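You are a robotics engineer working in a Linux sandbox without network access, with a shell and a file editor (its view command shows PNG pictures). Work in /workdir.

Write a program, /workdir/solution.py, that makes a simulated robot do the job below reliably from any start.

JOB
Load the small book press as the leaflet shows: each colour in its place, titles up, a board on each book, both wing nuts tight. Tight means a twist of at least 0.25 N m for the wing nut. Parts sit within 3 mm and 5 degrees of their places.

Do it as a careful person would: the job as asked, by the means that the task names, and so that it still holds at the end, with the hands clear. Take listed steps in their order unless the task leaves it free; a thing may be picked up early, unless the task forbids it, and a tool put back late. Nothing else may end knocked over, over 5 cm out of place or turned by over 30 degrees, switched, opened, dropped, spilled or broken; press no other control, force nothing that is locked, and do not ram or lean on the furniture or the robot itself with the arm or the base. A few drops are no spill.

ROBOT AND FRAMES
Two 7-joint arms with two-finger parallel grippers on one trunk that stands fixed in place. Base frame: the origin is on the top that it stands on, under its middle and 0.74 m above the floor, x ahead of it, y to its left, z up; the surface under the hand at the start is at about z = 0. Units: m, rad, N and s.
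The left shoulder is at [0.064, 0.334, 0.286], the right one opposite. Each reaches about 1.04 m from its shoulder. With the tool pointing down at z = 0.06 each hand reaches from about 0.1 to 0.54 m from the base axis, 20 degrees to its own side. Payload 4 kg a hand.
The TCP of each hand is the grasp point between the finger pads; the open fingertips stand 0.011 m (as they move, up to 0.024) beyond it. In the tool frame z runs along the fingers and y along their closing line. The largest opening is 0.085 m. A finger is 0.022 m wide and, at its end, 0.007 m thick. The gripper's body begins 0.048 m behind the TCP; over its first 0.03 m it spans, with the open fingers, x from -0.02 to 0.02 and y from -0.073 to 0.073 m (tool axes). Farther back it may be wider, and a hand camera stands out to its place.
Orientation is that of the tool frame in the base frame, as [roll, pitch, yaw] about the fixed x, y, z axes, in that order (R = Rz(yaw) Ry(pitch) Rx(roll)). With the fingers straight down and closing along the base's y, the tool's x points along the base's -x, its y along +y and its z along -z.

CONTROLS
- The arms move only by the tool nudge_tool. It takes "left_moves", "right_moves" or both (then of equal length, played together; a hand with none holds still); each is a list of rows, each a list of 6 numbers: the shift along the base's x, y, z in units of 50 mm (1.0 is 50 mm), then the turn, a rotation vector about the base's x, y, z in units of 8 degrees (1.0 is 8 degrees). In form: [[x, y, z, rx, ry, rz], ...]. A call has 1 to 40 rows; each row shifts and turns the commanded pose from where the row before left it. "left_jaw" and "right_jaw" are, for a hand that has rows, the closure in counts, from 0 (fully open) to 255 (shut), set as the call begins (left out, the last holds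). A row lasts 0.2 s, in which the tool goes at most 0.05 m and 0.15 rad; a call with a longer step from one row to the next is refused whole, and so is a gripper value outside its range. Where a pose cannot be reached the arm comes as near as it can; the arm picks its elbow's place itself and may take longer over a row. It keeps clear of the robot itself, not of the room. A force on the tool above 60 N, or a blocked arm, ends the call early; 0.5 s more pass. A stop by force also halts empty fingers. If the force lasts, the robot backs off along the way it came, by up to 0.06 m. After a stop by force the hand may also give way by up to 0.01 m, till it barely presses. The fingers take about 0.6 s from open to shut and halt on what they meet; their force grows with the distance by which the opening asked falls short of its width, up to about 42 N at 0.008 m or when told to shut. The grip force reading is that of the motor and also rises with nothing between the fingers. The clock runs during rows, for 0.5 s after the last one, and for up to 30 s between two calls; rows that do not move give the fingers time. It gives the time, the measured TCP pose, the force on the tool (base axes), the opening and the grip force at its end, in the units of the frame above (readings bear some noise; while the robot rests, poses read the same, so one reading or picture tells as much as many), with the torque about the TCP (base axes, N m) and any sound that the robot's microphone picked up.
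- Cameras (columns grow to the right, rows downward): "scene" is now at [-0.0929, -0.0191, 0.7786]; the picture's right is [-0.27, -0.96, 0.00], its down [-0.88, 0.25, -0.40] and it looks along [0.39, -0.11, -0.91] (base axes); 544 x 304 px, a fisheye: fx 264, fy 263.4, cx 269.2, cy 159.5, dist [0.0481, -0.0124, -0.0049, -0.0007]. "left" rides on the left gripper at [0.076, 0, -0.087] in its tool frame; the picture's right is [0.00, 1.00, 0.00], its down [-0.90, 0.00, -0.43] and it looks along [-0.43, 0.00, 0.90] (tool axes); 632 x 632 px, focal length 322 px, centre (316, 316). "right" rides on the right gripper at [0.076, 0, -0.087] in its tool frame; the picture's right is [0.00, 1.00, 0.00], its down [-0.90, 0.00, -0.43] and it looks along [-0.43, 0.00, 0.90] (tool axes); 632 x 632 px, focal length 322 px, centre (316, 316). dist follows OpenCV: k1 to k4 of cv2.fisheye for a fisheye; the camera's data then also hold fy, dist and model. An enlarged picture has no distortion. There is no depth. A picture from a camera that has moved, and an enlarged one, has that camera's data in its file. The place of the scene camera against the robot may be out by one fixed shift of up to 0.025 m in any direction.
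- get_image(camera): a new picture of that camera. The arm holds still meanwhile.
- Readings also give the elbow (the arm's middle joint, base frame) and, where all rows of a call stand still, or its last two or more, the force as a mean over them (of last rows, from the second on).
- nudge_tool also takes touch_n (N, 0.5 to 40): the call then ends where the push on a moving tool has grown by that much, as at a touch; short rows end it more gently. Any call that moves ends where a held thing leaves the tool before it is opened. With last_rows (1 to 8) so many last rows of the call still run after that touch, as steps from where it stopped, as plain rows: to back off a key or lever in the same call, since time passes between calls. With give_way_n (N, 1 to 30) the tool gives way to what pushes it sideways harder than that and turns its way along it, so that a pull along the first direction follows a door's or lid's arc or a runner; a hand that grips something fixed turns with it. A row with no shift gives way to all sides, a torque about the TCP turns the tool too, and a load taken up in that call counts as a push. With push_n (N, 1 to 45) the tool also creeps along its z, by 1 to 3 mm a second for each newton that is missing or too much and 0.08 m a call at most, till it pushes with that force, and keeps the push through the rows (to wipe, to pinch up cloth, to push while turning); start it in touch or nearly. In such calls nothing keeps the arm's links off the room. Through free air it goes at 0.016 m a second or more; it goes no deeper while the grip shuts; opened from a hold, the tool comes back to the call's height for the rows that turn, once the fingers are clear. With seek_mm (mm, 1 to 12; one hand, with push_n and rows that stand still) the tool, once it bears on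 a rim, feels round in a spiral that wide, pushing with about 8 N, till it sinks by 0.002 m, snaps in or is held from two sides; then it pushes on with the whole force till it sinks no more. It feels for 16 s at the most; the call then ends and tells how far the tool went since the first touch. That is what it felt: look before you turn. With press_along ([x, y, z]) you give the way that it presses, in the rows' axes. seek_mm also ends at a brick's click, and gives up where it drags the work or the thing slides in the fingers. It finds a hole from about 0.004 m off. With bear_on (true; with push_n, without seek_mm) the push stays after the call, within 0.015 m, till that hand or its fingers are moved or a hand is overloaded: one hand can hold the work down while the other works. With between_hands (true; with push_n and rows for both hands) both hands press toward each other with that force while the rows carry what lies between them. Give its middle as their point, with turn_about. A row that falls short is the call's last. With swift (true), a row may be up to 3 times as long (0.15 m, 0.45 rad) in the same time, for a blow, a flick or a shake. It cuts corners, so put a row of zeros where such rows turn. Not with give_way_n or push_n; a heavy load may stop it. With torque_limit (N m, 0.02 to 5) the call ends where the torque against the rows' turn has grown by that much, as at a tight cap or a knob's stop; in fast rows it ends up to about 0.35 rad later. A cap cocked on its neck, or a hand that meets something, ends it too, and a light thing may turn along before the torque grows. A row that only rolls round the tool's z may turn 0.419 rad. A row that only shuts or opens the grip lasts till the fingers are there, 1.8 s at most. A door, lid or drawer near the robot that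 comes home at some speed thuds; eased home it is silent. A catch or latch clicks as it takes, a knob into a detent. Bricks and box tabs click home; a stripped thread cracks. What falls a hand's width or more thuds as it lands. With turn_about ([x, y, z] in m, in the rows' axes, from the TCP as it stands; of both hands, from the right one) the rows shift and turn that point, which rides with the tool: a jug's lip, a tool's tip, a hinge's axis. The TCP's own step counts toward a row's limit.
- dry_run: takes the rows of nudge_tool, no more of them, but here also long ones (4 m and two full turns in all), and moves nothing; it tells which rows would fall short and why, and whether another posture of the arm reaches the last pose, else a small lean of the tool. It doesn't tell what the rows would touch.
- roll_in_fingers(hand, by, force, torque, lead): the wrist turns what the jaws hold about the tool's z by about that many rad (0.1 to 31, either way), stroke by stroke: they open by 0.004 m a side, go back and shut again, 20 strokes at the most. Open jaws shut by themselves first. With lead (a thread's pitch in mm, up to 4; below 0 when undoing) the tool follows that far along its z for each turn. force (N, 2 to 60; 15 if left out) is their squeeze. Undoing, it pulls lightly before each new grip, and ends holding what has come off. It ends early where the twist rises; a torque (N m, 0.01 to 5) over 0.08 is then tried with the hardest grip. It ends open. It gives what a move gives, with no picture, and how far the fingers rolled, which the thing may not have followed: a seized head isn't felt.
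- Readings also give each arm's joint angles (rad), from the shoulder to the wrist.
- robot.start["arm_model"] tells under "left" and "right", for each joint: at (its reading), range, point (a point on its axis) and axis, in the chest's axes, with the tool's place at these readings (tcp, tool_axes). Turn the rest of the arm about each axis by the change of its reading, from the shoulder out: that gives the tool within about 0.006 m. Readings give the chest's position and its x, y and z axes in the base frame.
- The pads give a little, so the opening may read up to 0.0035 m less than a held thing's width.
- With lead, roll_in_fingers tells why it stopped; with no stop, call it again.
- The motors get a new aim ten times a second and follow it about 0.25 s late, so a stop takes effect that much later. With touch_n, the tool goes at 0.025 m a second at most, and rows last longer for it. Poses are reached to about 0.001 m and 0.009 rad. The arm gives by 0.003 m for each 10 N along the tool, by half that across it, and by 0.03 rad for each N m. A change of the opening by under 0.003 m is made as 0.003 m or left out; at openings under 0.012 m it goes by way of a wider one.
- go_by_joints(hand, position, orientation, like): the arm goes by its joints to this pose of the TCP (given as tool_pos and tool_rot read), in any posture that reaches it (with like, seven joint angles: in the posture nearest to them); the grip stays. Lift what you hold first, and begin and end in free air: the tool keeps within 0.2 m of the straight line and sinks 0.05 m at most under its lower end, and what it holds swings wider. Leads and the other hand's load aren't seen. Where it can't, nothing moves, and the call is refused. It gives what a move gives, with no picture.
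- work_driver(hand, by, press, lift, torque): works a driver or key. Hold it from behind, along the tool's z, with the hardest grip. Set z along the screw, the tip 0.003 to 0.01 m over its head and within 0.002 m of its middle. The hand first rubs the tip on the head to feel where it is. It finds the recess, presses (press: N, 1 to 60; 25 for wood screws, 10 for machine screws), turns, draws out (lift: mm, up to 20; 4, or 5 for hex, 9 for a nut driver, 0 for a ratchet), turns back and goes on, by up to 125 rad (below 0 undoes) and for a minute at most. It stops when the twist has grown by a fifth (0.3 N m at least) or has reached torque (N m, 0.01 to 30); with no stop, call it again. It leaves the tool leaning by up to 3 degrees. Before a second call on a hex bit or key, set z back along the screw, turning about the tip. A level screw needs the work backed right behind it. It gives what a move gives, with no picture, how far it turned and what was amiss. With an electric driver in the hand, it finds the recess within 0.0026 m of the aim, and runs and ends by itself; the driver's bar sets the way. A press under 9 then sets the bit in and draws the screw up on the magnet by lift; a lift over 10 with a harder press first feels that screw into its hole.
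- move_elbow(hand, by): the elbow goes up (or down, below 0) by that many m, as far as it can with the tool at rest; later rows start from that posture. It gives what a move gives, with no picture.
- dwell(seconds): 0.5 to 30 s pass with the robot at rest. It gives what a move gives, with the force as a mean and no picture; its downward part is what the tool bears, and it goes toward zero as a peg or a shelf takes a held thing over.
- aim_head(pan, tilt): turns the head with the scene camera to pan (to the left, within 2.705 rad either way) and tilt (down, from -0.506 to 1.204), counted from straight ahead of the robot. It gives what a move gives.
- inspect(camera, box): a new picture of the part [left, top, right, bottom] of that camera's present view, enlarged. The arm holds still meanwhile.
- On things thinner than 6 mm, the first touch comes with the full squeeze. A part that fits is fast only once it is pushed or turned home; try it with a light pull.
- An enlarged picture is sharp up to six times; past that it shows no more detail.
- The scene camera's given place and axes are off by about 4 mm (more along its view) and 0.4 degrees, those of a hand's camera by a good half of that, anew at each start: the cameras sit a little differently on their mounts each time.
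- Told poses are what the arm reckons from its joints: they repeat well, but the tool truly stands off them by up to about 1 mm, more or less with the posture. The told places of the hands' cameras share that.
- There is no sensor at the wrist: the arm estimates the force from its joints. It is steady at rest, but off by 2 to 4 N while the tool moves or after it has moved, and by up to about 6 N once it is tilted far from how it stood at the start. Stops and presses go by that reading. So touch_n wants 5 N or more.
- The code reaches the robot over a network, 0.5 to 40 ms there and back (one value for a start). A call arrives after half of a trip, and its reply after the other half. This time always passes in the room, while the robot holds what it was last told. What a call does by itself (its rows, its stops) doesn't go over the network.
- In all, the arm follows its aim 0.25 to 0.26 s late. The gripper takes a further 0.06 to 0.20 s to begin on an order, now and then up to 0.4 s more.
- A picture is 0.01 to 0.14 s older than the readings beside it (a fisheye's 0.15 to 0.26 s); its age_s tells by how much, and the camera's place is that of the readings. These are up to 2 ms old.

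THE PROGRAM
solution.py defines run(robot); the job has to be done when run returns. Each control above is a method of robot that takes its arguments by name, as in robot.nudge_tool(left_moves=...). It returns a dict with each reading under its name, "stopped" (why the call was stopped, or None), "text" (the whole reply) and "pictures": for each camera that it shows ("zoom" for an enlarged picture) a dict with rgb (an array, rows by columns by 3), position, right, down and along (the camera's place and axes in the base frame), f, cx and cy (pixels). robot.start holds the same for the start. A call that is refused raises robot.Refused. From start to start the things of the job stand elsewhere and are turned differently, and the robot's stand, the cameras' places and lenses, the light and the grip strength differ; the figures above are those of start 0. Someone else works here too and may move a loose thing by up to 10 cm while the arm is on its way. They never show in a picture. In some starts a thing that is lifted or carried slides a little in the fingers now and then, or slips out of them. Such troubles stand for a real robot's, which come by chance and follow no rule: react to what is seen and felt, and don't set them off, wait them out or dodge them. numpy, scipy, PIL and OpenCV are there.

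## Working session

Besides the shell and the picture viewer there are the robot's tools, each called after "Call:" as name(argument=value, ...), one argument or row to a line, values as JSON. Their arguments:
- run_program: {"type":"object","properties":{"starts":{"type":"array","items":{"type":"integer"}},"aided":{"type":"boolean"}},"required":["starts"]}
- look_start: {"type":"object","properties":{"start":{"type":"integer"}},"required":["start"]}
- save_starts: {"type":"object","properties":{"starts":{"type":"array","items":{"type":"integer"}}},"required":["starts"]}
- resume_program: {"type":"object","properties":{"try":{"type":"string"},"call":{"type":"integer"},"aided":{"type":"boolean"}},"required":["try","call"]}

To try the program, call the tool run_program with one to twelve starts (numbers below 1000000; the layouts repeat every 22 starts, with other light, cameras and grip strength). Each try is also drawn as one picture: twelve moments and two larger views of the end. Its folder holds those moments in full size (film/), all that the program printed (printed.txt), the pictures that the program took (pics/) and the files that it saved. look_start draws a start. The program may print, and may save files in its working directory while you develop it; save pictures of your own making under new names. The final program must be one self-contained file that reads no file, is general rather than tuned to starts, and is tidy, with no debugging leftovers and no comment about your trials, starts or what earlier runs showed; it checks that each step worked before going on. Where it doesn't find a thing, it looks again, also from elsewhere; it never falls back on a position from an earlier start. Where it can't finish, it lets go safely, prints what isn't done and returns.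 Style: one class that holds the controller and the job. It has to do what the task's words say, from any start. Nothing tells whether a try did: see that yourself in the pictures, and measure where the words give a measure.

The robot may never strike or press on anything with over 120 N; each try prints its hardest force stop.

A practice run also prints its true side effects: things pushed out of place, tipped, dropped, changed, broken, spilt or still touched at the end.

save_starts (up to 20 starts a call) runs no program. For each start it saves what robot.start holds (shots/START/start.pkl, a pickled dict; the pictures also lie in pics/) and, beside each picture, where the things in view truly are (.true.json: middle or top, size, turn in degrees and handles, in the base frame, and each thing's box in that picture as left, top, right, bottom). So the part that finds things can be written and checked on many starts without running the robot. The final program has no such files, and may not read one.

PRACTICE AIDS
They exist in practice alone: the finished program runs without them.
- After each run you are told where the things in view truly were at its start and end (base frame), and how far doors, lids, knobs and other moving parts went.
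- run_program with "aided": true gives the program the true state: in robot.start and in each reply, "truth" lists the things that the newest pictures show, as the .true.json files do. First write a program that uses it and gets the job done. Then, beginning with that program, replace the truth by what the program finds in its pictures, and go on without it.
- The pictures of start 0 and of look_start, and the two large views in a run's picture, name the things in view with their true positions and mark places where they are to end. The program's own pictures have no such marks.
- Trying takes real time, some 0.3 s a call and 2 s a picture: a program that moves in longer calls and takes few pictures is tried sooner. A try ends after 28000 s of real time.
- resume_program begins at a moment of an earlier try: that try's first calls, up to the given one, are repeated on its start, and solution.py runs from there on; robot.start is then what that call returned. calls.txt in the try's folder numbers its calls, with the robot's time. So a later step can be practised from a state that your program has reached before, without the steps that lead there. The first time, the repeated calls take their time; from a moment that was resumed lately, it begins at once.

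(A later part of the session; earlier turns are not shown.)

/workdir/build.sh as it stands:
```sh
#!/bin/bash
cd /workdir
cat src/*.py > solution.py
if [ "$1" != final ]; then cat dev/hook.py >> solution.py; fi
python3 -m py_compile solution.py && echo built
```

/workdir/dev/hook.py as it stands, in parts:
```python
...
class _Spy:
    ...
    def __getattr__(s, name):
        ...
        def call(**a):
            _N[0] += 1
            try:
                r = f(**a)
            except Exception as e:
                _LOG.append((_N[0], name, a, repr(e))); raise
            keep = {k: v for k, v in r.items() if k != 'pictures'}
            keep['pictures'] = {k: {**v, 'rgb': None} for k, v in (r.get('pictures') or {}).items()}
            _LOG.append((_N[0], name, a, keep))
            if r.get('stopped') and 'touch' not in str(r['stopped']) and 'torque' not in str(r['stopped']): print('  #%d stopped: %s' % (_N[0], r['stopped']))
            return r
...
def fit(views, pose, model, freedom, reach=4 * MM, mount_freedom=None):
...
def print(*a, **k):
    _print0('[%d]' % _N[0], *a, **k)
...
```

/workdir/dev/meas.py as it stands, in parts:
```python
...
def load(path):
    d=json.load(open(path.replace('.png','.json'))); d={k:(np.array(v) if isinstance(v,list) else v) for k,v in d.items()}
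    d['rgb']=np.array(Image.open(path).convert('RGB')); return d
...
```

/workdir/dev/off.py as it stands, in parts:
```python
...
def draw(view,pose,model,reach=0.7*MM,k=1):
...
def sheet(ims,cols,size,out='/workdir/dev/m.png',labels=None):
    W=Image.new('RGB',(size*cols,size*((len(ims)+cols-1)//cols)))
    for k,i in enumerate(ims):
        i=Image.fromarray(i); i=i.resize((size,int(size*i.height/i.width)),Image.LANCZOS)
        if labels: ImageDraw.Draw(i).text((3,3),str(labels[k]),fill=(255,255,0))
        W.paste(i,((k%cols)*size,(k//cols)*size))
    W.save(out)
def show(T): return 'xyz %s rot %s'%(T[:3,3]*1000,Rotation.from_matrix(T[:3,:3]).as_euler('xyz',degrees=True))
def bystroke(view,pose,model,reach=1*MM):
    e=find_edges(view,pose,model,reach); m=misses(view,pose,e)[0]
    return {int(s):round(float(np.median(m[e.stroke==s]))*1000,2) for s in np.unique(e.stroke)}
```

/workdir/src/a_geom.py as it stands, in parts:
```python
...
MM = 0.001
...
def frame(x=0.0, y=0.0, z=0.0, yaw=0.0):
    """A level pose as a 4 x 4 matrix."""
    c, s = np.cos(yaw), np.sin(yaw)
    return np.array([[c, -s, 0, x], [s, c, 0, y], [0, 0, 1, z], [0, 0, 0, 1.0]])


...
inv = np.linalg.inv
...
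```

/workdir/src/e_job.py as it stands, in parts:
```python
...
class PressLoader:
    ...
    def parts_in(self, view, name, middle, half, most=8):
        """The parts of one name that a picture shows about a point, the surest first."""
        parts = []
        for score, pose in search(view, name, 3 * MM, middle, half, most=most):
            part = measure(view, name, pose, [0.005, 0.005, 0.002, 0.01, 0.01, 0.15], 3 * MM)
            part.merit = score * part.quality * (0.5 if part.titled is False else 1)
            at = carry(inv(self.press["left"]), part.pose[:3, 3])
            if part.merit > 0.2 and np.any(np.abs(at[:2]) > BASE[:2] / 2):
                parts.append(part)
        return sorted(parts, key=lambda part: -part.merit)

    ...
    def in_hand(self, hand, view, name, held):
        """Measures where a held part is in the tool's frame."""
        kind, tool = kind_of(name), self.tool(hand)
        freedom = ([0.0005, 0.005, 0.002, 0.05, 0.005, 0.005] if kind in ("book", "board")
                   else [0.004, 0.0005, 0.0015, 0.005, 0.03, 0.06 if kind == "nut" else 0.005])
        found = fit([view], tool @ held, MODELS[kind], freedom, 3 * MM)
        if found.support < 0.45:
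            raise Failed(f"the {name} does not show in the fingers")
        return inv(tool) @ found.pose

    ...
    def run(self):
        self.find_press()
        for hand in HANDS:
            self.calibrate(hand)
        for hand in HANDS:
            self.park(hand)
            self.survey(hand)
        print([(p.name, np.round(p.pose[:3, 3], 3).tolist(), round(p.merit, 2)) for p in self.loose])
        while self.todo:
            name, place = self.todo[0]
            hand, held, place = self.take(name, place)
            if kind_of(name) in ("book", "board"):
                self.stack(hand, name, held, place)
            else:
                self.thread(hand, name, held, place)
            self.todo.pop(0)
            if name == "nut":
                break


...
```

Call:
run_program(
  starts=[0],
  aided=true,
)

```text
start 0: the program ran to its end; ended at 57 s after 29 calls; force stops 0; side effects: mini red is still touched; picture: runs/008_start0/film.png
truly, at the start (base frame, m): small book press middle [0.363, -0.128, 0.066], turned -91.0 degrees; miniature book middle [0.37, 0.17, 0.011], turned -88.0 degrees; pressing board middle [0.272, -0.328, 0.009], turned -92.0 degrees; miniature book middle [0.272, 0.252, 0.011], turned -93.0 degrees; pressing board middle [0.272, -0.41, 0.009], turned -89.0 degrees; miniature book middle [0.272, 0.088, 0.011], turned -89.0 degrees; pressing board middle [0.272, -0.492, 0.009], turned -87.0 degrees; miniature book middle [0.37, 0.088, 0.011], turned -88.0 degrees; pressing board middle [0.37, -0.328, 0.009], turned -92.0 degrees; miniature book middle [0.272, 0.17, 0.011], turned -93.0 degrees; pressing board middle [0.37, -0.41, 0.009], turned -89.0 degrees; miniature book middle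 [0.37, 0.252, 0.011], turned -89.0 degrees; pressing board middle [0.37, -0.492, 0.009], turned -87.0 degrees; press beam middle [0.453, -0.41, 0.013], turned -90.0 degrees; steel collar middle [0.45, 0.195, 0.009], turned -90.0 degrees; steel collar middle [0.45, 0.145, 0.009], turned -90.0 degrees
truly, at the end (base frame, m): small book press middle [0.363, -0.128, 0.066], turned -91.0 degrees; miniature book middle [0.37, 0.169, 0.011], turned -88.0 degrees; pressing board middle [0.272, -0.328, 0.009], turned -92.0 degrees; miniature book middle [0.272, 0.252, 0.011], turned -93.0 degrees; pressing board middle [0.272, -0.41, 0.009], turned -89.0 degrees; miniature book middle [0.272, 0.088, 0.011], turned -89.0 degrees; pressing board middle [0.272, -0.492, 0.009], turned -87.0 degrees; miniature book middle [0.37, 0.088, 0.011], turned -88.0 degrees; pressing board middle [0.37, -0.328, 0.009], turned -92.0 degrees; miniature book middle [0.272, 0.17, 0.011], turned -93.0 degrees; pressing board middle [0.37, -0.41, 0.009], turned -89.0 degrees; miniature book middle [0.37, 0.252, 0.011], turned -89.0 degrees; pressing board middle [0.37, -0.492, 0.009], turned -87.0 degrees; press beam middle [0.453, -0.41, 0.013], turned -90.0 degrees; steel collar middle [0.45, 0.195, 0.009], turned -90.0 degrees; steel collar middle [0.45, 0.145, 0.009], turned -90.0 degrees
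[24] [('board', [0.37, -0.41, 0.004], np.float64(0.85)), ('black', [0.37, 0.251, 0.003], np.float64(0.84)), ('board', [0.37, -0.492, 0.004], np.float64(0.8)), ('yellow', [0.369, 0.087, 0.004], np.float64(0.73)), ('board', [0.272, -0.41, 0.004], np.float64(0.71)), ('red', [0.37, 0.169, 0.004], np.float64(0.7)), ('beam', [0.453, -0.41, 0.003], np.float64(0.67)), ('green', [0.271, 0.087, 0.003], np.float64(0.67)), ('blue', [0.272, 0.252, 0.004], np.float64(0.66)), ('board', [0.272, -0.492, 0.004], np.float64(0.65)), ('purple', [0.271, 0.169, 0.004], np.float64(0.64)), ('board', [0.37, -0.328, 0.004], np.float64(0.64)), ('board', [0.272, -0.328, 0.004], np.float64(0.62)), ('nut', [0.45, 0.084, 0.003], np.float64(0.51)), ('nut', [0.45, 0.254, 0.003], np.float64(0.45)), ('board', [0.369, 0.022, 0.003], np.float64(0.31)), ('collar', [0.45, 0.144, 0.003], np.float64(0.3)), ('board', [0.357, -0.673, 0.003], np.float64(0.27)), ('board', [0.315, -0.57, 0.003], np.float64(0.26)), ('blue', [0.208, -0.694, 0.003], np.float64(0.25)), ('green', [0.165, -0.21, 0.003], np.float64(0.24)), ('green', [0.179, 0.07, 0.003], np.float64(0.22)), ('board', [0.46, 0.002, 0.003], np.float64(0.22)), ('board', [0.19, 0.13, 0.003], np.float64(0.2))]
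Traceback (most recent call last):
  File "solution.py", line 1012, in run
    _run0(_Spy(robot))
    ~~~~~^^^^^^^^^^^^^
  File "solution.py", line 972, in run
    PressLoader(robot).run()
    ~~~~~~~~~~~~~~~~~~~~~~^^
  File "solution.py", line 961, in run
    hand, held, place = self.take(name, place)
                        ~~~~~~~~~^^^^^^^^^^^^^
  File "solution.py", line 866, in take
    self.loose.remove(part)
    ~~~~~~~~~~~~~~~~~^^^^^^
ValueError: The truth value of an array with more than one element is ambiguous. Use a.any() or a.all()

calls 29 cpu 4
```

```bash
cd /workdir && sed -i 's/self.loose.remove(part)/self.loose = [other for other in self.loose if other is not part]/' src/e_job.py && sed -i "s/print(\[(p.name, np.round(p.pose\[:3, 3\], 3).tolist(), round(p.merit, 2)) for p in self.loose\])/print(' '.join('%s:%.2f' % (p.name, p.merit) for p in self.loose))/" src/e_job.py && ./build.sh && cat > dev/rep.py <<'E'
"""rep.py RUN [call numbers]: overlays of the fits made on those pictures; without numbers lists the calls"""
import sys,pickle,glob,numpy as np,cv2
from PIL import Image,ImageDraw
run=glob.glob('/workdir/runs/'+sys.argv[1]+'*')[0]
D=pickle.load(open(run+'/log.pkl','rb'))
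args=sys.argv[2:]
if args and args[0]=='l':
    a,b=int(args[1]),int(args[2])
    for n,name,k,r in D['log']:
        if not a<=n<=b: continue
        if name=='nudge_tool' and isinstance(r,dict):
            h='left' if 'left_moves' in k else 'right'; m=np.array(k[h+'_moves']); t=m.sum(0)
            print(n,h[0],len(m),'d',np.round(t[:3]*50,1),np.round(t[3:]*8,1),{x:y for x,y in k.items() if 'moves' not in x},'->',np.round(np.array(r[h+'_tool_pos'])*1000,1),np.round(np.degrees(r[h+'_tool_rot']),1),'w%.1f'%(r[h+'_grip_width']*1000),'F',r[h+'_contact_force'],'T',r[h+'_wrist_torque'],r['stopped'] or '')
        else: print(n,name,k if len(str(k))<200 else '',r if isinstance(r,str) else '')
    sys.exit()
size=632; cols=2
if args[0].startswith('c'): cols=int(args[0][1:]); size=min(632,1500//cols); args=args[1:]
ims=[]
for n in map(int,args):
    f=glob.glob(run+'/pics/%03d_*.png'%n)
    if not f: print('no picture',n); continue
    im=np.array(Image.open(f[0]).convert('RGB')); txt=str(n)
    F=[x for x in D['fits'] if x['n']==n]
    if F:
        c=np.unpackbits(F[-1]['clear'])[:im.shape[0]*im.shape[1]].reshape(im.shape[:2])
        cs,_=cv2.findContours(1-c,cv2.RETR_LIST,cv2.CHAIN_APPROX_NONE); cv2.drawContours(im,cs,-1,(255,120,0),1)
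    for x in F:
        for p,m,w in zip(x['uv'],x['miss'],x['weight']):
            cv2.circle(im,tuple(np.rint(p).astype(int).tolist()),1,(0,255,0) if w>0 and abs(m)<0.0004 else (255,0,255),-1)
        txt+=' %s %.2f'%(x['model'][:6],x['support'])
    i=Image.fromarray(im).resize((size,size*im.shape[0]//im.shape[1]),Image.LANCZOS); ImageDraw.Draw(i).text((3,3),txt[:90],fill=(255,255,0)); ims.append(i)
W=Image.new('RGB',(size*min(cols,len(ims)),size*((len(ims)+cols-1)//cols)))
for k,i in enumerate(ims): W.paste(i,((k%cols)*size,(k//cols)*size))
W.save('/workdir/dev/m.png')
E
```

```text
built
```

Call:
run_program(
  starts=[0],
  aided=true,
)

```text
start 0: the program ran to its end; ended at 171 s after 98 calls; force stops 0; side effects: mini yellow is still touched; picture: runs/009_start0/film.png
truly, at the start (base frame, m): small book press middle [0.363, -0.128, 0.066], turned -91.0 degrees; miniature book middle [0.37, 0.17, 0.011], turned -88.0 degrees; pressing board middle [0.272, -0.328, 0.009], turned -92.0 degrees; miniature book middle [0.272, 0.252, 0.011], turned -93.0 degrees; pressing board middle [0.272, -0.41, 0.009], turned -89.0 degrees; miniature book middle [0.272, 0.088, 0.011], turned -89.0 degrees; pressing board middle [0.272, -0.492, 0.009], turned -87.0 degrees; miniature book middle [0.37, 0.088, 0.011], turned -88.0 degrees; pressing board middle [0.37, -0.328, 0.009], turned -92.0 degrees; miniature book middle [0.272, 0.17, 0.011], turned -93.0 degrees; pressing board middle [0.37, -0.41, 0.009], turned -89.0 degrees; miniature book middle [0.37, 0.252, 0.011], turned -89.0 degrees; pressing board middle [0.37, -0.492, 0.009], turned -87.0 degrees; press beam middle [0.453, -0.41, 0.013], turned -90.0 degrees; steel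 collar middle [0.45, 0.195, 0.009], turned -90.0 degrees; steel collar middle [0.45, 0.145, 0.009], turned -90.0 degrees
truly, at the end (base frame, m): small book press middle [0.363, -0.128, 0.066], turned -91.0 degrees; miniature book middle [0.364, -0.086, 0.029], turned -91.0 degrees; pressing board middle [0.272, -0.328, 0.009], turned -92.0 degrees; miniature book middle [0.363, -0.171, 0.029], turned -91.0 degrees; pressing board middle [0.272, -0.41, 0.009], turned -89.0 degrees; miniature book middle [0.364, -0.086, 0.052], turned -92.0 degrees; pressing board middle [0.272, -0.492, 0.009], turned -87.0 degrees; miniature book middle [0.362, -0.172, 0.171], turned -91.0 degrees; pressing board middle [0.37, -0.328, 0.009], turned -92.0 degrees; miniature book middle [0.272, 0.17, 0.011], turned -93.0 degrees; pressing board middle [0.365, -0.086, 0.041], turned -91.0 degrees; miniature book middle [0.37, 0.252, 0.011], turned -89.0 degrees; pressing board middle [0.362, -0.171, 0.041], turned -92.0 degrees; press beam middle [0.453, -0.41, 0.013], turned -90.0 degrees; wing nut middle [0.45, 0.255, 0.016], turned -90.0 degrees; wing nut middle [0.45, 0.085, 0.016], turned -90.0 degrees
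[24] board:0.85 black:0.83 board:0.80 yellow:0.74 board:0.71 red:0.69 beam:0.67 blue:0.66 board:0.65 purple:0.65 board:0.65 green:0.64 board:0.55 nut:0.48 nut:0.47 green:0.31 board:0.30 green:0.25 board:0.25 blue:0.24 collar:0.24 collar:0.24 green:0.23 board:0.21 blue:0.21 board:0.21
[37] red short 2.9 err [-0.2 -0.   0.6] -0.0 sup 0.84 1.00
[50] blue short 3.0 err [-0.1  1.1  0.2] 0.6 sup 0.68 0.86
[64] board short 2.5 err [-0.3  0.5  0.6] -0.3 sup 0.79 0.62
[74]   #74 stopped: stopped in row 10 (right hand): the force on the tool changed by as much as was asked; the commanded pose now lies on the row's line, as far along as the tool got
[77] board short 2.7 err [-0.5  0.2  0.8] -0.1 sup 0.74 0.66
[91] green short 2.6 err [0.4 0.6 0.1] -1.1 sup 0.84 0.99
Traceback (most recent call last):
  File "solution.py", line 1012, in run
    _run0(_Spy(robot))
    ~~~~~^^^^^^^^^^^^^
  File "solution.py", line 972, in run
    PressLoader(robot).run()
    ~~~~~~~~~~~~~~~~~~~~~~^^
  File "solution.py", line 963, in run
    self.stack(hand, name, held, place)
    ~~~~~~~~~~^^^^^^^^^^^^^^^^^^^^^^^^^
  File "solution.py", line 881, in stack
    held = self.in_hand(hand, view, name, held)
  File "solution.py", line 808, in in_hand
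    raise Failed(f"the {name} does not show in the fingers")
<run_path>.Failed: the yellow does not show in the fingers

calls 98 cpu 6
```

```bash
cd /workdir && python3 dev/rep.py 009 l 25 98 | cut -c1-230; ls runs/009*/pics | grep png | tr '\n' ' '
```

```text
25 l 8 d [  17.1  -33.2 -171.9] [-0.1 -8.2  1.6] {'left_jaw': 69} -> [347.2 168.4  98.3] [180.   -7.8   1.6] w62.4 F [0.2, -0.3, 0.0] T [0.27, 0.28, 0.16] 
26 inspect {'camera': 'left', 'box': [228, 190, 414, 376]} 
27 l 3 d [ -0.2   0.3 -46.3] [ 0.  -0.2  0.2] {} -> [347.2 168.2  51.7] [179.9  -8.2   2.1] w62.4 F [1.1, -0.4, 0.5] T [-0.01, 0.28, 0.0] 
28 l 9 d [ -0.2   0.5 -21.7] [ 0.1  0.2 -0.3] {'touch_n': 7} -> [346.1 169.5  30.9] [180.   -8.2   1.6] w62.4 F [-0.1, 0.7, 1.1] T [0.1, 0.29, 0.03] 
29 l 3 d [0. 0. 0.] [0. 0. 0.] {'left_jaw': 129} -> [346.1 169.4  31.1] [-180.    -8.3    1.6] w52.0 F [0.0, 0.7, 1.6] T [0.08, 0.26, 0.04] 
30 l 15 d [  -5.9 -254.5  158.9] [ 0.   0.  -3.2] {} -> [341.3 -84.9 189.2] [-180.    -8.1   -1.4] w52.0 F [0.0, -0.8, -0.4] T [0.27, 0.05, 0.05] 
31 get_image {'camera': 'left'} 
32 l 10 d [  -1.4    0.  -134.3] [ 0.  -0.5  0. ] {} -> [340.3 -84.4  55.4] [180.   -8.5  -1.8] w52.0 F [-0.8, 0.5, -0.1] T [0.09, -0.02, 0.07] 
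33 inspect {'camera': 'left', 'box': [217, 212, 437, 432]} 
34 l 11 d [-0.3 -0.3 -9.4] [0.  0.  0.5] {'touch_n': 7} -> [340.1 -85.2  48.9] [179.9  -8.4  -1.3] w52.0 F [-1.2, 1.7, 4.4] T [0.17, 0.02, 0.01] 
35 l 3 d [0. 0. 0.] [0. 0. 0.] {'left_jaw': 75} -> [340.  -85.1  48.9] [180.   -8.5  -1.3] w60.8 F [-0.9, 1.0, 0.2] T [0.15, -0.06, 0.02] 
36 l 5 d [ 0.  0. 70.] [-0. -0. -0.] {} -> [340.4 -85.3 117. ] [180.   -8.5  -1.3] w60.8 F [0.7, 0.2, 0.3] T [0.05, 0.19, 0.14] 
37 inspect {'camera': 'left', 'box': [167, 45, 631, 509]} 
38 l 19 d [-45.8 335.8 -18.5] [ 0.7 16.6 -2. ] {'left_jaw': 69} -> [294.  251.7  97.6] [-179.9    8.    -3.3] w60.8 F [-0.6, 0.6, 0.4] T [-0.01, 0.06, 0.35] 
39 inspect {'camera': 'left', 'box': [242, 229, 408, 395]} 
40 l 3 d [  0.7  -1.5 -45.8] [-0.1 -0.   0.1] {} -> [295.  249.9  52. ] [-179.9    8.    -3.3] w60.8 F [-1.0, -1.6, -0.4] T [0.21, -0.23, 0.0] 
41 l 9 d [ -0.3   0.3 -22.2] [-0.1 -0.   0.1] {'touch_n': 7} -> [294.6 249.6  29.3] [-179.9    8.    -2.9] w60.8 F [-1.1, -1.1, -0.5] T [0.13, 0.03, 0.04] 
42 l 3 d [0. 0. 0.] [0. 0. 0.] {'left_jaw': 129} -> [294.6 249.6  29.7] [-179.9    8.    -2.8] w52.0 F [-1.0, -1.2, 0.6] T [0.21, 0.02, 0.08] 
43 l 20 d [  90.  -421.2  160.3] [0.  0.  1.8] {} -> [ 384.4 -172.   189.7] [179.8   8.1  -1.5] w52.0 F [-1.1, -0.2, 0.0] T [0.23, -0.09, 0.12] 
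44 get_image {'camera': 'left'} 
45 l 10 d [   0.9    1.5 -135.8] [ 0.2 -0.2  0.4] {} -> [ 385.1 -170.2   53.7] [-179.7    7.8   -0.9] w52.0 F [-1.2, -0.9, 0.5] T [0.15, -0.11, 0.07] 
46 inspect {'camera': 'left', 'box': [238, 318, 412, 492]} 
47 l 10 d [ 0.   0.1 -9. ] [-0.2 -0.1 -0.1] {'touch_n': 7} -> [ 385.7 -170.9   47.7] [-179.9    8.    -0.9] w52.0 F [-1.0, 0.7, 4.3] T [0.12, 0.06, 0.16] 
48 l 3 d [0. 0. 0.] [0. 0. 0.] {'left_jaw': 75} -> [ 385.6 -170.8   47.8] [-179.8    7.9   -0.9] w60.8 F [-0.4, -0.1, 0.7] T [0.15, 0.0, 0.19] 
49 l 5 d [ 0.  0. 70.] [-0. -0.  0.] {} -> [ 385.6 -170.2  115. ] [179.7   7.7  -0.9] w60.8 F [-0.5, -0.8, 0.3] T [0.46, 0.06, 0.01] 
50 inspect {'camera': 'left', 'box': [0, 56, 484, 540]} 
51 l 16 d [-55.6 371.8 155. ] [ 0.3 -7.7  0.9] {'left_jaw': 0} -> [328.5 201.7 269.7] [-179.9    0.     0. ] w84.8 F [-0.7, 0.9, 0.5] T [0.04, 0.07, 0.03] 
52 r 9 d [  62.7   47.9 -171.9] [0.1 8.1 1.2] {'right_jaw': 57} -> [ 392.9 -409.8   97.4] [180.    8.2   1. ] w66.4 F [-0.6, 2.7, -0.2] T [-0.28, -0.2, 0.14] 
53 inspect {'camera': 'right', 'box': [231, 224, 399, 392]} 
54 r 3 d [ -0.4   0.4 -53.3] [-0.  -0.2  0. ] {} -> [ 392.7 -409.4   44.1] [179.9   8.    1. ] w66.4 F [-0.5, 0.1, 0.1] T [-0.01, -0.33, 0.13] 
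55 r 7 d [ -0.2   0.  -17. ] [ 0.1 -0.   0.1] {'touch_n': 7} -> [ 392.4 -409.4   27.8] [179.9   7.9   1. ] w66.0 F [-0.4, 0.0, 0.5] T [0.02, -0.28, 0.15] 
56 r 3 d [0. 0. 0.] [0. 0. 0.] {'right_jaw': 117} -> [ 392.5 -409.3   27.9] [-179.8    7.8    1.1] w56.0 F [0.2, -0.3, 0.4] T [0.1, -0.13, 0.13] 
57 r 17 d [ -5.5 322.6 162.1] [ 0.  -0.  -2.2] {} -> [386.9 -86.5 189.5] [-179.7    7.6   -0.8] w56.0 F [-0.5, -0.2, 0.4] T [0.17, -0.3, -0.02] 
58 get_image {'camera': 'right'} 
59 r 9 d [  -0.3   -0.5 -124.6] [-0.1  0.8 -0.5] {} -> [386.7 -87.2  65.4] [-179.9    8.6   -1.5] w56.0 F [0.6, 0.8, 0.5] T [-0.13, -0.18, 0.04] 
60 inspect {'camera': 'right', 'box': [225, 307, 403, 485]} 
61 r 10 d [ 0.2  0.2 -8.3] [ 0.1 -0.7  0.2] {'touch_n': 7} -> [387.3 -87.   59.6] [-179.8    7.9   -1.5] w56.0 F [-0.2, -1.2, 4.8] T [0.06, -0.29, 0.05] 
62 r 3 d [0. 0. 0.] [0. 0. 0.] {'right_jaw': 63} -> [387.3 -87.   59.7] [-179.9    8.    -1.5] w64.8 F [-0.9, 0.2, 0.4] T [-0.03, -0.29, 0.07] 
63 r 5 d [ 0.  0. 70.] [-0. -0.  0.] {} -> [386.5 -87.3 126.9] [-179.9    7.9   -1.5] w64.8 F [1.2, 0.8, -1.6] T [-0.01, -0.03, 0.08] 
64 inspect {'camera': 'right', 'box': [165, 62, 613, 510]} 
65 r 20 d [   6.2 -403.6  -29.4] [-0.1  0.1  4.5] {'right_jaw': 57} -> [ 392.3 -490.    97.6] [-179.8    8.1    3. ] w64.8 F [-1.3, -0.3, -0.2] T [0.13, -0.37, 0.09] 
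66 inspect {'camera': 'right', 'box': [233, 223, 401, 391]} 
67 r 3 d [  0.1  -0.6 -53.8] [-0.2 -0.1  0. ] {} -> [ 392.8 -490.9   44.1] [-179.9    8.     3. ] w64.8 F [1.0, 1.2, 0.1] T [-0.14, 0.04, 0.1] 
68 r 7 d [ -0.4   0.3 -17.3] [-0.1  0.   0. ] {'touch_n': 7} -> [ 391.7 -491.1   26.6] [179.7   8.2   3. ] w64.8 F [-0.3, -0.3, 0.7] T [0.05, -0.21, 0.12] 
69 r 3 d [0. 0. 0.] [0. 0. 0.] {'right_jaw': 117} -> [ 392.2 -491.    26.7] [179.7   8.2   3. ] w56.0 F [0.1, 0.3, 0.8] T [-0.04, -0.11, 0.1] 
70 r 17 d [ -7.2 319.9 163.3] [-0.  -0.  -4.2] {} -> [ 385.2 -171.1  190.1] [179.7   8.   -1. ] w56.0 F [-0.7, -0.7, -1.4] T [0.04, -0.39, -0.06] 
71 get_image {'camera': 'right'} 
72 r 9 d [  -0.    -0.5 -125.8] [ 0.1  0.6 -0.5] {} -> [ 385.  -171.4   63.9] [179.8   8.7  -1.5] w56.0 F [-1.7, 0.1, 1.3] T [0.04, -0.39, 0.11] 
73 inspect {'camera': 'right', 'box': [224, 308, 402, 486]} 
74 r 10 d [ 0.3 -0.1 -8. ] [-0.  -0.5  0. ] {'touch_n': 7} -> [ 385.4 -171.1   58.6] [179.7   8.2  -1.5] w56.0 F [0.7, 0.2, 1.7] T [-0.01, -0.08, 0.11] stopped in row 10 (right hand): the force on the tool changed by as much as wa
75 r 3 d [0. 0. 0.] [0. 0. 0.] {'right_jaw': 63} -> [ 385.4 -171.1   58.6] [179.7   8.2  -1.5] w64.8 F [0.6, 0.3, 1.0] T [-0.02, -0.07, 0.11] 
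76 r 5 d [ 0.  0. 70.] [ 0.  0. -0.] {} -> [ 385.5 -171.3  128.8] [179.7   8.2  -1.5] w64.8 F [1.0, 1.8, 0.7] T [-0.32, 0.02, 0.01] 
77 inspect {'camera': 'right', 'box': [19, 65, 461, 507]} 
78 r 13 d [ -55.5 -287.   141.2] [ 0.2 -8.2  1.5] {'right_jaw': 0} -> [ 329.5 -457.9  269.7] [-1.799e+02  1.000e-01  1.000e-01] w84.8 F [0.0, 2.2, -0.6] T [-0.15, -0.1, 0.1] 
79 l 10 d [ -34.9 -113.6 -171.6] [-0.3  8.   0.7] {'left_jaw': 69} -> [294.   88.4  98.2] [-180.     8.2    0.6] w62.0 F [-0.7, -1.2, 0.7] T [0.45, -0.06, 0.04] 
80 inspect {'camera': 'left', 'box': [241, 229, 407, 395]} 
81 l 3 d [  0.7  -0.8 -46.7] [-0.  -0.2  0.2] {} -> [294.3  87.4  51.3] [180.    7.8   1. ] w62.0 F [-1.1, -1.1, -0.6] T [0.22, 0.05, 0.08] 
82 l 9 d [  0.4   0.2 -21.8] [ 0.   0.2 -0.2] {'touch_n': 7} -> [295.   86.6  29.4] [180.    7.8   1. ] w62.0 F [-0.8, -1.2, 1.0] T [0.22, -0.2, 0.05] 
83 l 3 d [0. 0. 0.] [0. 0. 0.] {'left_jaw': 129} -> [295.   86.6  29.5] [-180.     7.8    0.5] w52.4 F [-0.6, -1.3, 2.1] T [0.26, -0.17, 0.12] 
84 l 13 d [  92.1 -174.6  160.5] [-0.  -0.  -2.2] {} -> [387.5 -87.9 190. ] [180.    8.   -1.5] w52.0 F [-1.3, -0.3, -0.4] T [0.18, -0.11, 0.1] 
85 get_image {'camera': 'left'} 
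86 l 8 d [  -0.2    1.  -113.7] [ 0.  -0.2 -0.1] {} -> [387.1 -86.3  76.3] [180.    7.9  -1.5] w52.0 F [-1.0, -1.3, -0.5] T [0.33, -0.03, 0.11] 
87 inspect {'camera': 'left', 'box': [236, 320, 410, 494]} 
88 l 10 d [ 0.2 -0.3 -8.8] [ 0.1 -0.1 -0.1] {'touch_n': 7} -> [387.9 -86.6  70.1] [180.    8.   -1.5] w52.0 F [-1.4, 0.6, 5.5] T [0.34, 0.03, -0.13] 
89 l 3 d [0. 0. 0.] [0. 0. 0.] {'left_jaw': 75} -> [387.9 -86.7  70.3] [180.    7.9  -1.5] w60.8 F [-0.8, -0.4, 0.1] T [0.3, -0.08, -0.14] 
90 l 5 d [ 0.  0. 70.] [-0. -0. -0.] {} -> [387.2 -86.5 137.9] [179.9   7.8  -1.9] w60.8 F [-1.6, -1.2, 0.1] T [0.41, 0.01, 0.15] 
91 inspect {'camera': 'left', 'box': [175, 64, 611, 500]} 
92 l 13 d [  5.2 174.3 -39. ] [0.  0.2 3.6] {'left_jaw': 69} -> [392.6  88.   98.3] [-179.9    8.     2. ] w60.8 F [-1.0, -1.1, 0.7] T [0.22, -0.06, 0.12] 
93 inspect {'camera': 'left', 'box': [240, 230, 406, 396]} 
94 l 3 d [  0.1   0.1 -46.6] [-0.1 -0.  -0.3] {} -> [392.5  88.8  51.3] [-179.9    7.9    1.5] w60.8 F [-0.8, 0.5, 0.6] T [0.22, -0.01, 0.05] 
95 l 9 d [  0.2  -0.7 -21.6] [-0.1  0.1  0.3] {'touch_n': 7} -> [392.1  87.4  30.1] [-179.9    8.     2. ] w60.8 F [-0.3, -1.0, 0.7] T [0.27, -0.03, 0.08] 
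96 l 3 d [0. 0. 0.] [0. 0. 0.] {'left_jaw': 129} -> [392.1  87.5  30.2] [-179.9    8.     2. ] w52.0 F [-0.4, -0.8, 1.2] T [0.29, -0.02, 0.08] 
97 l 15 d [  -8.  -259.1  159.8] [-0.   0.  -3.2] {} -> [ 384.4 -171.9  190.3] [179.9   8.2  -1.4] w52.0 F [-1.6, 0.1, -0.7] T [0.07, -0.08, 0.19] 
98 get_image {'camera': 'left'} 
000_left.png 000_right.png 000_scene.png 005_left.png 009_zoom.png 011_zoom.png 014_zoom.png 016_zoom.png 020_zoom.png 023_zoom.png 025_zoom.png 028_zoom.png 029_left.png 032_right.png 034_zoom.png 041_left.png 043_zoom.png 048_zoom.png 051_zoom.png 057_left.png 059_zoom.png 064_zoom.png 068_zoom.png 075_right.png 077_zoom.png 082_zoom.png 085_zoom.png 091_right.png 093_zoom.png 098_zoom.png 101_zoom.png 107_left.png 109_zoom.png 114_zoom.png 116_zoom.png 122_left.png 
```

```bash
cd /workdir && python3 - <<'E'
p='dev/rep.py'
s=open(p).read()
s=s.replace("""    f=glob.glob(run+'/pics/%03d_*.png'%n)
    if not f: print('no picture',n); continue
""","""    if n not in PN: print('no picture',n); continue
    f=[PF[PN.index(n)]]
""").replace("ims=[]\n","ims=[]\nPN=[e[0] for e in D['log'] if e[1] in('inspect','get_image')]; PF=sorted((f for f in glob.glob(run+'/pics/*.png') if '/000_' not in f),key=lambda f:int(f.split('/')[-1].split('_')[0]))\nif len(PN)!=len(PF): print('picture count differs',len(PN),len(PF)); PF=PF[-len(PN):]\n")
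open(p,'w').write(s)
E
python3 dev/rep.py 009 c3 26 31 33 37 58 60 64 85 98
```

```text
(no output)
```

View /workdir/dev/m.png

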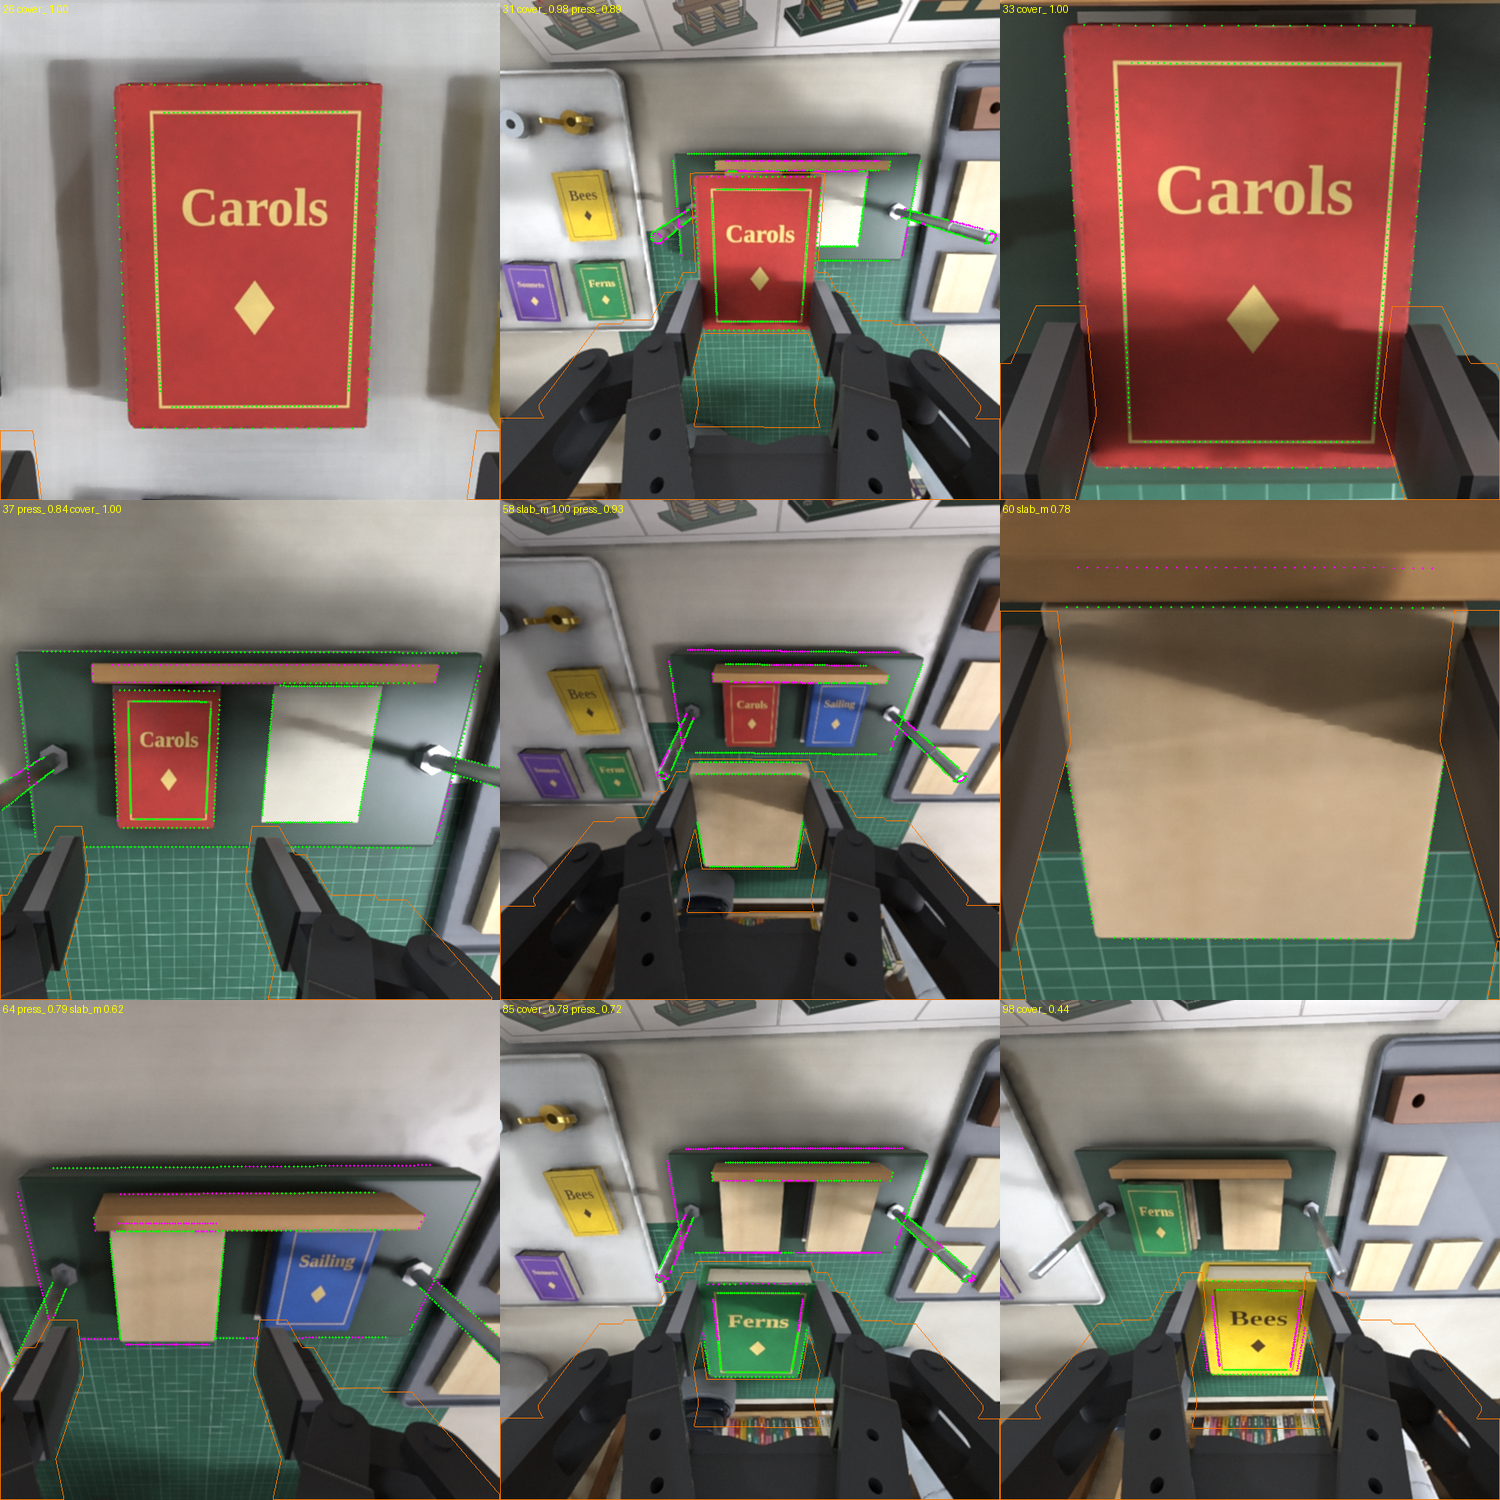

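```bash
cd /workdir && cat >> dev/off.py <<'E'
import glob
def loadrun(run):
    run=glob.glob('/workdir/runs/'+run+'*')[0]
    D=pickle.load(open(run+'/log.pkl','rb'))
    PN=[e[0] for e in D['log'] if e[1] in('inspect','get_image')]
    PF=sorted((f for f in glob.glob(run+'/pics/*.png') if '/000_' not in f),key=lambda f:int(f.split('/')[-1].split('_')[0]))[-len(PN):]
    D['files']=dict(zip(PN,PF)); return D
def viewof(D,x):
    im=np.array(Image.open(D['files'][x['n']]).convert('RGB')).astype(np.float32)
    return SimpleNamespace(image=im,camera=x['camera'],f=x['f'],centre=x['centre'],cast=x['cast'],blurred={},clear=np.unpackbits(x['clear'])[:im.shape[0]*im.shape[1]].reshape(im.shape[:2])>0)
def fitsat(D,n): return [x for x in D['fits'] if x['n']==n]
def stateat(D,n): return [e[3] for e in D['log'] if e[0]<=n and isinstance(e[3],dict) and 'left_tool_pos' in e[3]][-1]
def toolat(D,n,h):
    s=stateat(D,n); T=frame(*s[h+'_tool_pos']); T[:3,:3]=Rotation.from_euler('xyz',s[h+'_tool_rot']).as_matrix(); return T
E
cat > dev/t6.py <<'E'
from off import *
D=loadrun('009')
ims=[]
for n in (31,33,44,46,85,87,98):
    x=fitsat(D,n)[0]; v=viewof(D,x); T=toolat(D,n,'left')
    print(n,'start',show(inv(T)@x['start']),'fit',show(inv(T)@x['pose']),x['support'])
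    r=fit([v],x['start'],cover_model,[.003,.005,.002,.05,.02,.02],3*MM); print('   free',show(inv(T)@r.pose),r.support,bystroke(v,r.pose,cover_model))
    if n in(85,98,87): ims.append(draw(v,x['pose'],cover_model,k=3)[900:1500,650:1250] if n!=87 else draw(v,x['pose'],cover_model))
sheet(ims,3,500)
E
cd dev && python3 t6.py
```

```text
31 start xyz [19.78  0.69 29.18] rot [171.69  -0.05  89.83] fit xyz [19.76  0.45 29.15] rot [171.38  -0.02  89.94] 0.9775280898876404
   free xyz [19.76  0.41 29.14] rot [171.42  -0.13  90.09] 0.9740740740740741 {0: -0.0, 1: -0.01, 2: -0.02, 3: 0.01, 4: 0.02, 5: 0.11, 6: -0.42, 7: -0.08}
33 start xyz [19.76  0.45 29.15] rot [171.38  -0.02  89.94] fit xyz [19.76  0.67 29.2 ] rot [171.53  -0.01  90.11] 1.0
   free xyz [19.76  0.65 29.19] rot [171.54  -0.07  90.19] 1.0 {0: -0.0, 1: 0.01, 2: 0.0, 3: 0.0, 4: -0.0, 5: -0.05, 6: 0.01, 7: -0.0}
44 start xyz [-19.16  -0.73  27.73] rot [-172.04    0.03   90.42] fit xyz [-19.33  -0.02  27.79] rot [-172.14   -0.03   90.42] 0.9467680608365019
   free xyz [-19.33  -0.01  27.79] rot [-172.13   -0.14   90.44] 0.9467680608365019 {0: 0.02, 1: 0.01, 2: -0.0, 3: 0.01, 4: -0.03, 5: -0.15, 6: 0.2, 7: -0.04}
46 start xyz [-19.33  -0.02  27.79] rot [-172.14   -0.03   90.42] fit xyz [-19.32   0.42  27.58] rot [-172.3     0.02   90.44] 0.9314079422382672
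   free xyz [-19.35   0.45  27.62] rot [-172.32    0.18   90.45] 0.9314079422382672 {0: -0.0, 1: 0.0, 2: -0.01, 3: -0.01, 4: 0.0, 5: 0.0, 6: -0.37, 7: 0.09}
85 start xyz [-19.58  -0.88  27.82] rot [-172.21    0.01   89.75] fit xyz [-19.72  -0.36  27.44] rot [-172.14    0.03   89.79] 0.7802197802197802
   free xyz [-20.06   0.03  27.73] rot [-172.21   -0.     90.77] 0.9547169811320755 {0: 0.02, 1: 0.01, 2: 0.0, 3: 0.01, 4: -0.04, 5: -0.09, 6: 0.14, 7: -0.08}
87 start xyz [-19.72  -0.36  27.44] rot [-172.14    0.03   89.79] fit xyz [-19.77  -0.07  27.62] rot [-172.18    0.09   89.89] 0.7725631768953068
   free xyz [-19.88   0.17  27.77] rot [-172.31   -0.03   90.83] 0.9964028776978417 {0: -0.01, 1: 0.0, 2: -0.01, 3: -0.01, 4: 0.01, 5: 0.17, 6: 0.22, 7: 0.2}
98 start xyz [-18.56  -0.66  28.2 ] rot [-171.98    0.05   90.26] fit xyz [-18.7   -0.66  28.15] rot [-172.13    0.05   90.26] 0.4375
   free xyz [-18.59   0.78  28.03] rot [-172.08    0.07   90.2 ] 1.0 {0: 0.03, 1: 0.01, 2: 0.02, 3: 0.0, 4: -0.23, 5: -0.21, 6: -0.23, 7: -0.03}
```

View /workdir/dev/m.png

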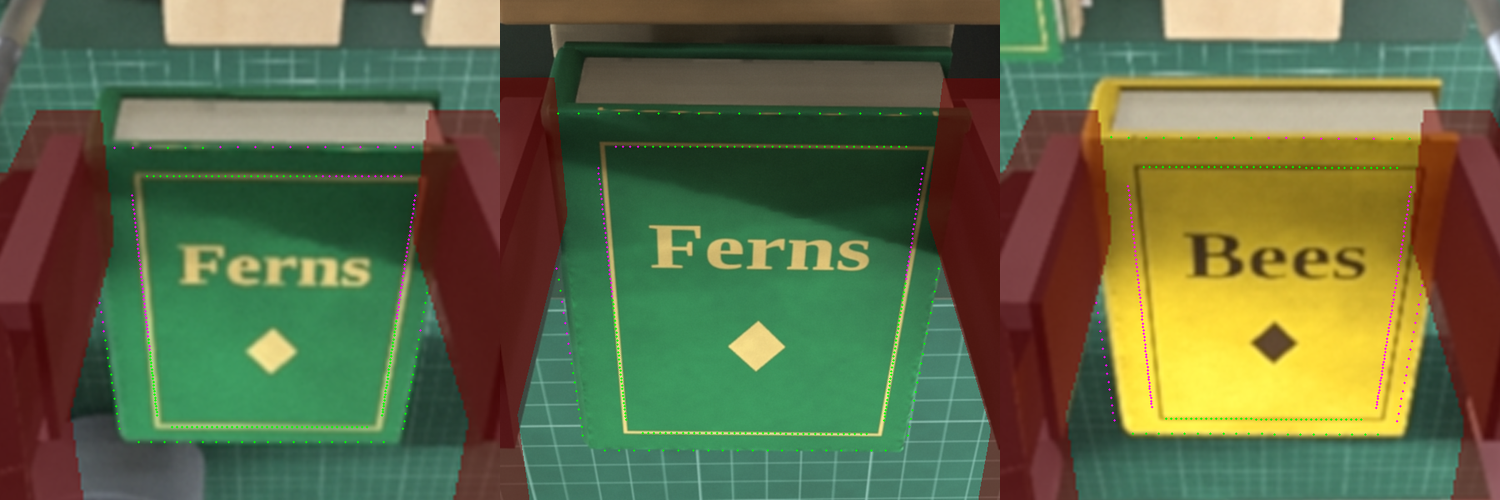

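```bash
cd /workdir && python3 - <<'E'
p='src/e_job.py'
s=open(p).read()
s=s.replace("""[0.0005, 0.005, 0.002, 0.05, 0.005, 0.005] if kind in ("book", "board")
                   else [0.004, 0.0005, 0.0015, 0.005, 0.03, 0.06 if kind == "nut" else 0.005])""","""[0.003, 0.005, 0.002, 0.05, 0.01, 0.03] if kind in ("book", "board")
                   else [0.004, 0.003, 0.0015, 0.01, 0.03, {"nut": 0.1, "beam": 0.03, "collar": 1e-6}[kind]])""")
s=s.replace("if part.merit > 0.2 and","if part.merit > 0.12 and")
open(p,'w').write(s)
p='dev/hook.py'
s=open(p).read()
s=s.replace("""'touch' not in str(r['stopped']) and 'torque' not in str(r['stopped'])""","""'as much as was asked' not in str(r['stopped'])""")
open(p,'w').write(s)
E
./build.sh; time true
```

```text
built
real	0m0.000s
user	0m0.000s
sys	0m0.000s
```

Call:
run_program(
  starts=[0],
  aided=true,
)

```text
start 0: the program ran to its end; ended at 125 s after 70 calls; force stops 0; side effects: none; picture: runs/010_start0/film.png
truly, at the start (base frame, m): small book press middle [0.363, -0.128, 0.066], turned -91.0 degrees; miniature book middle [0.37, 0.17, 0.011], turned -88.0 degrees; pressing board middle [0.272, -0.328, 0.009], turned -92.0 degrees; miniature book middle [0.272, 0.252, 0.011], turned -93.0 degrees; pressing board middle [0.272, -0.41, 0.009], turned -89.0 degrees; miniature book middle [0.272, 0.088, 0.011], turned -89.0 degrees; pressing board middle [0.272, -0.492, 0.009], turned -87.0 degrees; miniature book middle [0.37, 0.088, 0.011], turned -88.0 degrees; pressing board middle [0.37, -0.328, 0.009], turned -92.0 degrees; miniature book middle [0.272, 0.17, 0.011], turned -93.0 degrees; pressing board middle [0.37, -0.41, 0.009], turned -89.0 degrees; miniature book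 middle [0.37, 0.252, 0.011], turned -89.0 degrees; pressing board middle [0.37, -0.492, 0.009], turned -87.0 degrees; press beam middle [0.453, -0.41, 0.013], turned -90.0 degrees; steel collar middle [0.45, 0.195, 0.009], turned -90.0 degrees; steel collar middle [0.45, 0.145, 0.009], turned -90.0 degrees
truly, at the end (base frame, m): small book press middle [0.363, -0.128, 0.066], turned -91.0 degrees; miniature book middle [0.364, -0.086, 0.029], turned -91.0 degrees; pressing board middle [0.272, -0.328, 0.009], turned -92.0 degrees; miniature book middle [0.363, -0.17, 0.029], turned -92.0 degrees; pressing board middle [0.272, -0.41, 0.009], turned -89.0 degrees; miniature book middle [0.272, 0.088, 0.011], turned -89.0 degrees; pressing board middle [0.272, -0.492, 0.009], turned -87.0 degrees; miniature book middle [0.37, 0.088, 0.011], turned -88.0 degrees; pressing board middle [0.37, -0.328, 0.009], turned -92.0 degrees; miniature book middle [0.272, 0.17, 0.011], turned -93.0 degrees; pressing board middle [0.364, -0.086, 0.041], turned -92.0 degrees; miniature book middle [0.37, 0.252, 0.011], turned -89.0 degrees; pressing board middle [0.366, -0.402, 0.009], turned -95.0 degrees; press beam middle [0.453, -0.41, 0.013], turned -90.0 degrees; wing nut middle [0.45, 0.255, 0.016], turned -90.0 degrees; wing nut middle [0.45, 0.085, 0.016], turned -90.0 degrees
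[24] board:0.85 black:0.81 board:0.80 yellow:0.73 board:0.72 red:0.70 beam:0.68 green:0.66 board:0.65 blue:0.65 purple:0.65 board:0.64 board:0.62 nut:0.49 nut:0.44 board:0.33 collar:0.33 green:0.26 board:0.26 blue:0.25 green:0.25 blue:0.24 board:0.23 green:0.23 collar:0.23 green:0.22 board:0.22 board:0.20 blue:0.20 board:0.20 black:0.19 collar:0.17 collar:0.16 green:0.15 collar:0.14 beam:0.14 green:0.13 board:0.12 green:0.12
[38] red short 2.8 err [ 0.6 -0.   0.5] 0.3 sup 0.86 0.94
[51] blue short 3.0 err [0.3 0.6 0.4] -0.6 sup 0.66 0.93
[65] board short 2.2 err [-0.4  0.4  0.7] -0.8 sup 0.74 0.65
Traceback (most recent call last):
  File "solution.py", line 1012, in run
    _run0(_Spy(robot))
    ~~~~~^^^^^^^^^^^^^
  File "solution.py", line 972, in run
    PressLoader(robot).run()
    ~~~~~~~~~~~~~~~~~~~~~~^^
  File "solution.py", line 961, in run
    hand, held, place = self.take(name, place)
                        ~~~~~~~~~^^^^^^^^^^^^^
  File "solution.py", line 868, in take
    raise Failed(f"the {name} is not in the fingers")
<run_path>.Failed: the board is not in the fingers

calls 70 cpu 5
```

```bash
cd /workdir && python3 dev/rep.py 010 l 64 70 | cut -c1-230;  python3 dev/rep.py 010 c2 67 24 21 54
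```

```text
64 r 5 d [ 0.  0. 70.] [-0.  0. -0.] {} -> [386.8 -86.9 126.9] [179.9   7.5  -2. ] w64.8 F [0.7, -0.1, -0.2] T [0.13, -0.09, -0.02] 
65 inspect {'camera': 'right', 'box': [165, 63, 611, 509]} 
66 r 20 d [   6.  -403.8  -29.4] [0.1 0.5 4.9] {'right_jaw': 57} -> [ 392.9 -490.5   97.1] [-179.8    8.1    3.3] w64.8 F [-0.3, 2.8, 0.8] T [-0.35, -0.29, 0.19] 
67 inspect {'camera': 'right', 'box': [232, 224, 400, 392]} 
68 r 3 d [ -0.2  -0.  -53. ] [-0.2 -0.1 -0.3] {} -> [ 392.6 -490.3   44.1] [179.8   8.    2.9] w64.8 F [0.8, -0.8, -0.5] T [0.19, -0.02, -0.07] 
69 r 7 d [  0.1  -0.2 -17. ] [ 0.2 -0.   0.1] {'touch_n': 7} -> [ 392.9 -490.3   27.3] [179.8   8.    2.9] w64.8 F [-0.6, -1.3, 0.1] T [0.26, -0.27, 0.1] 
70 r 3 d [0. 0. 0.] [0. 0. 0.] {'right_jaw': 117} -> [ 392.9 -490.3   27.2] [179.8   7.9   2.9] w46.0 F [-0.7, -1.3, 0.1] T [0.26, -0.28, 0.11] 
```

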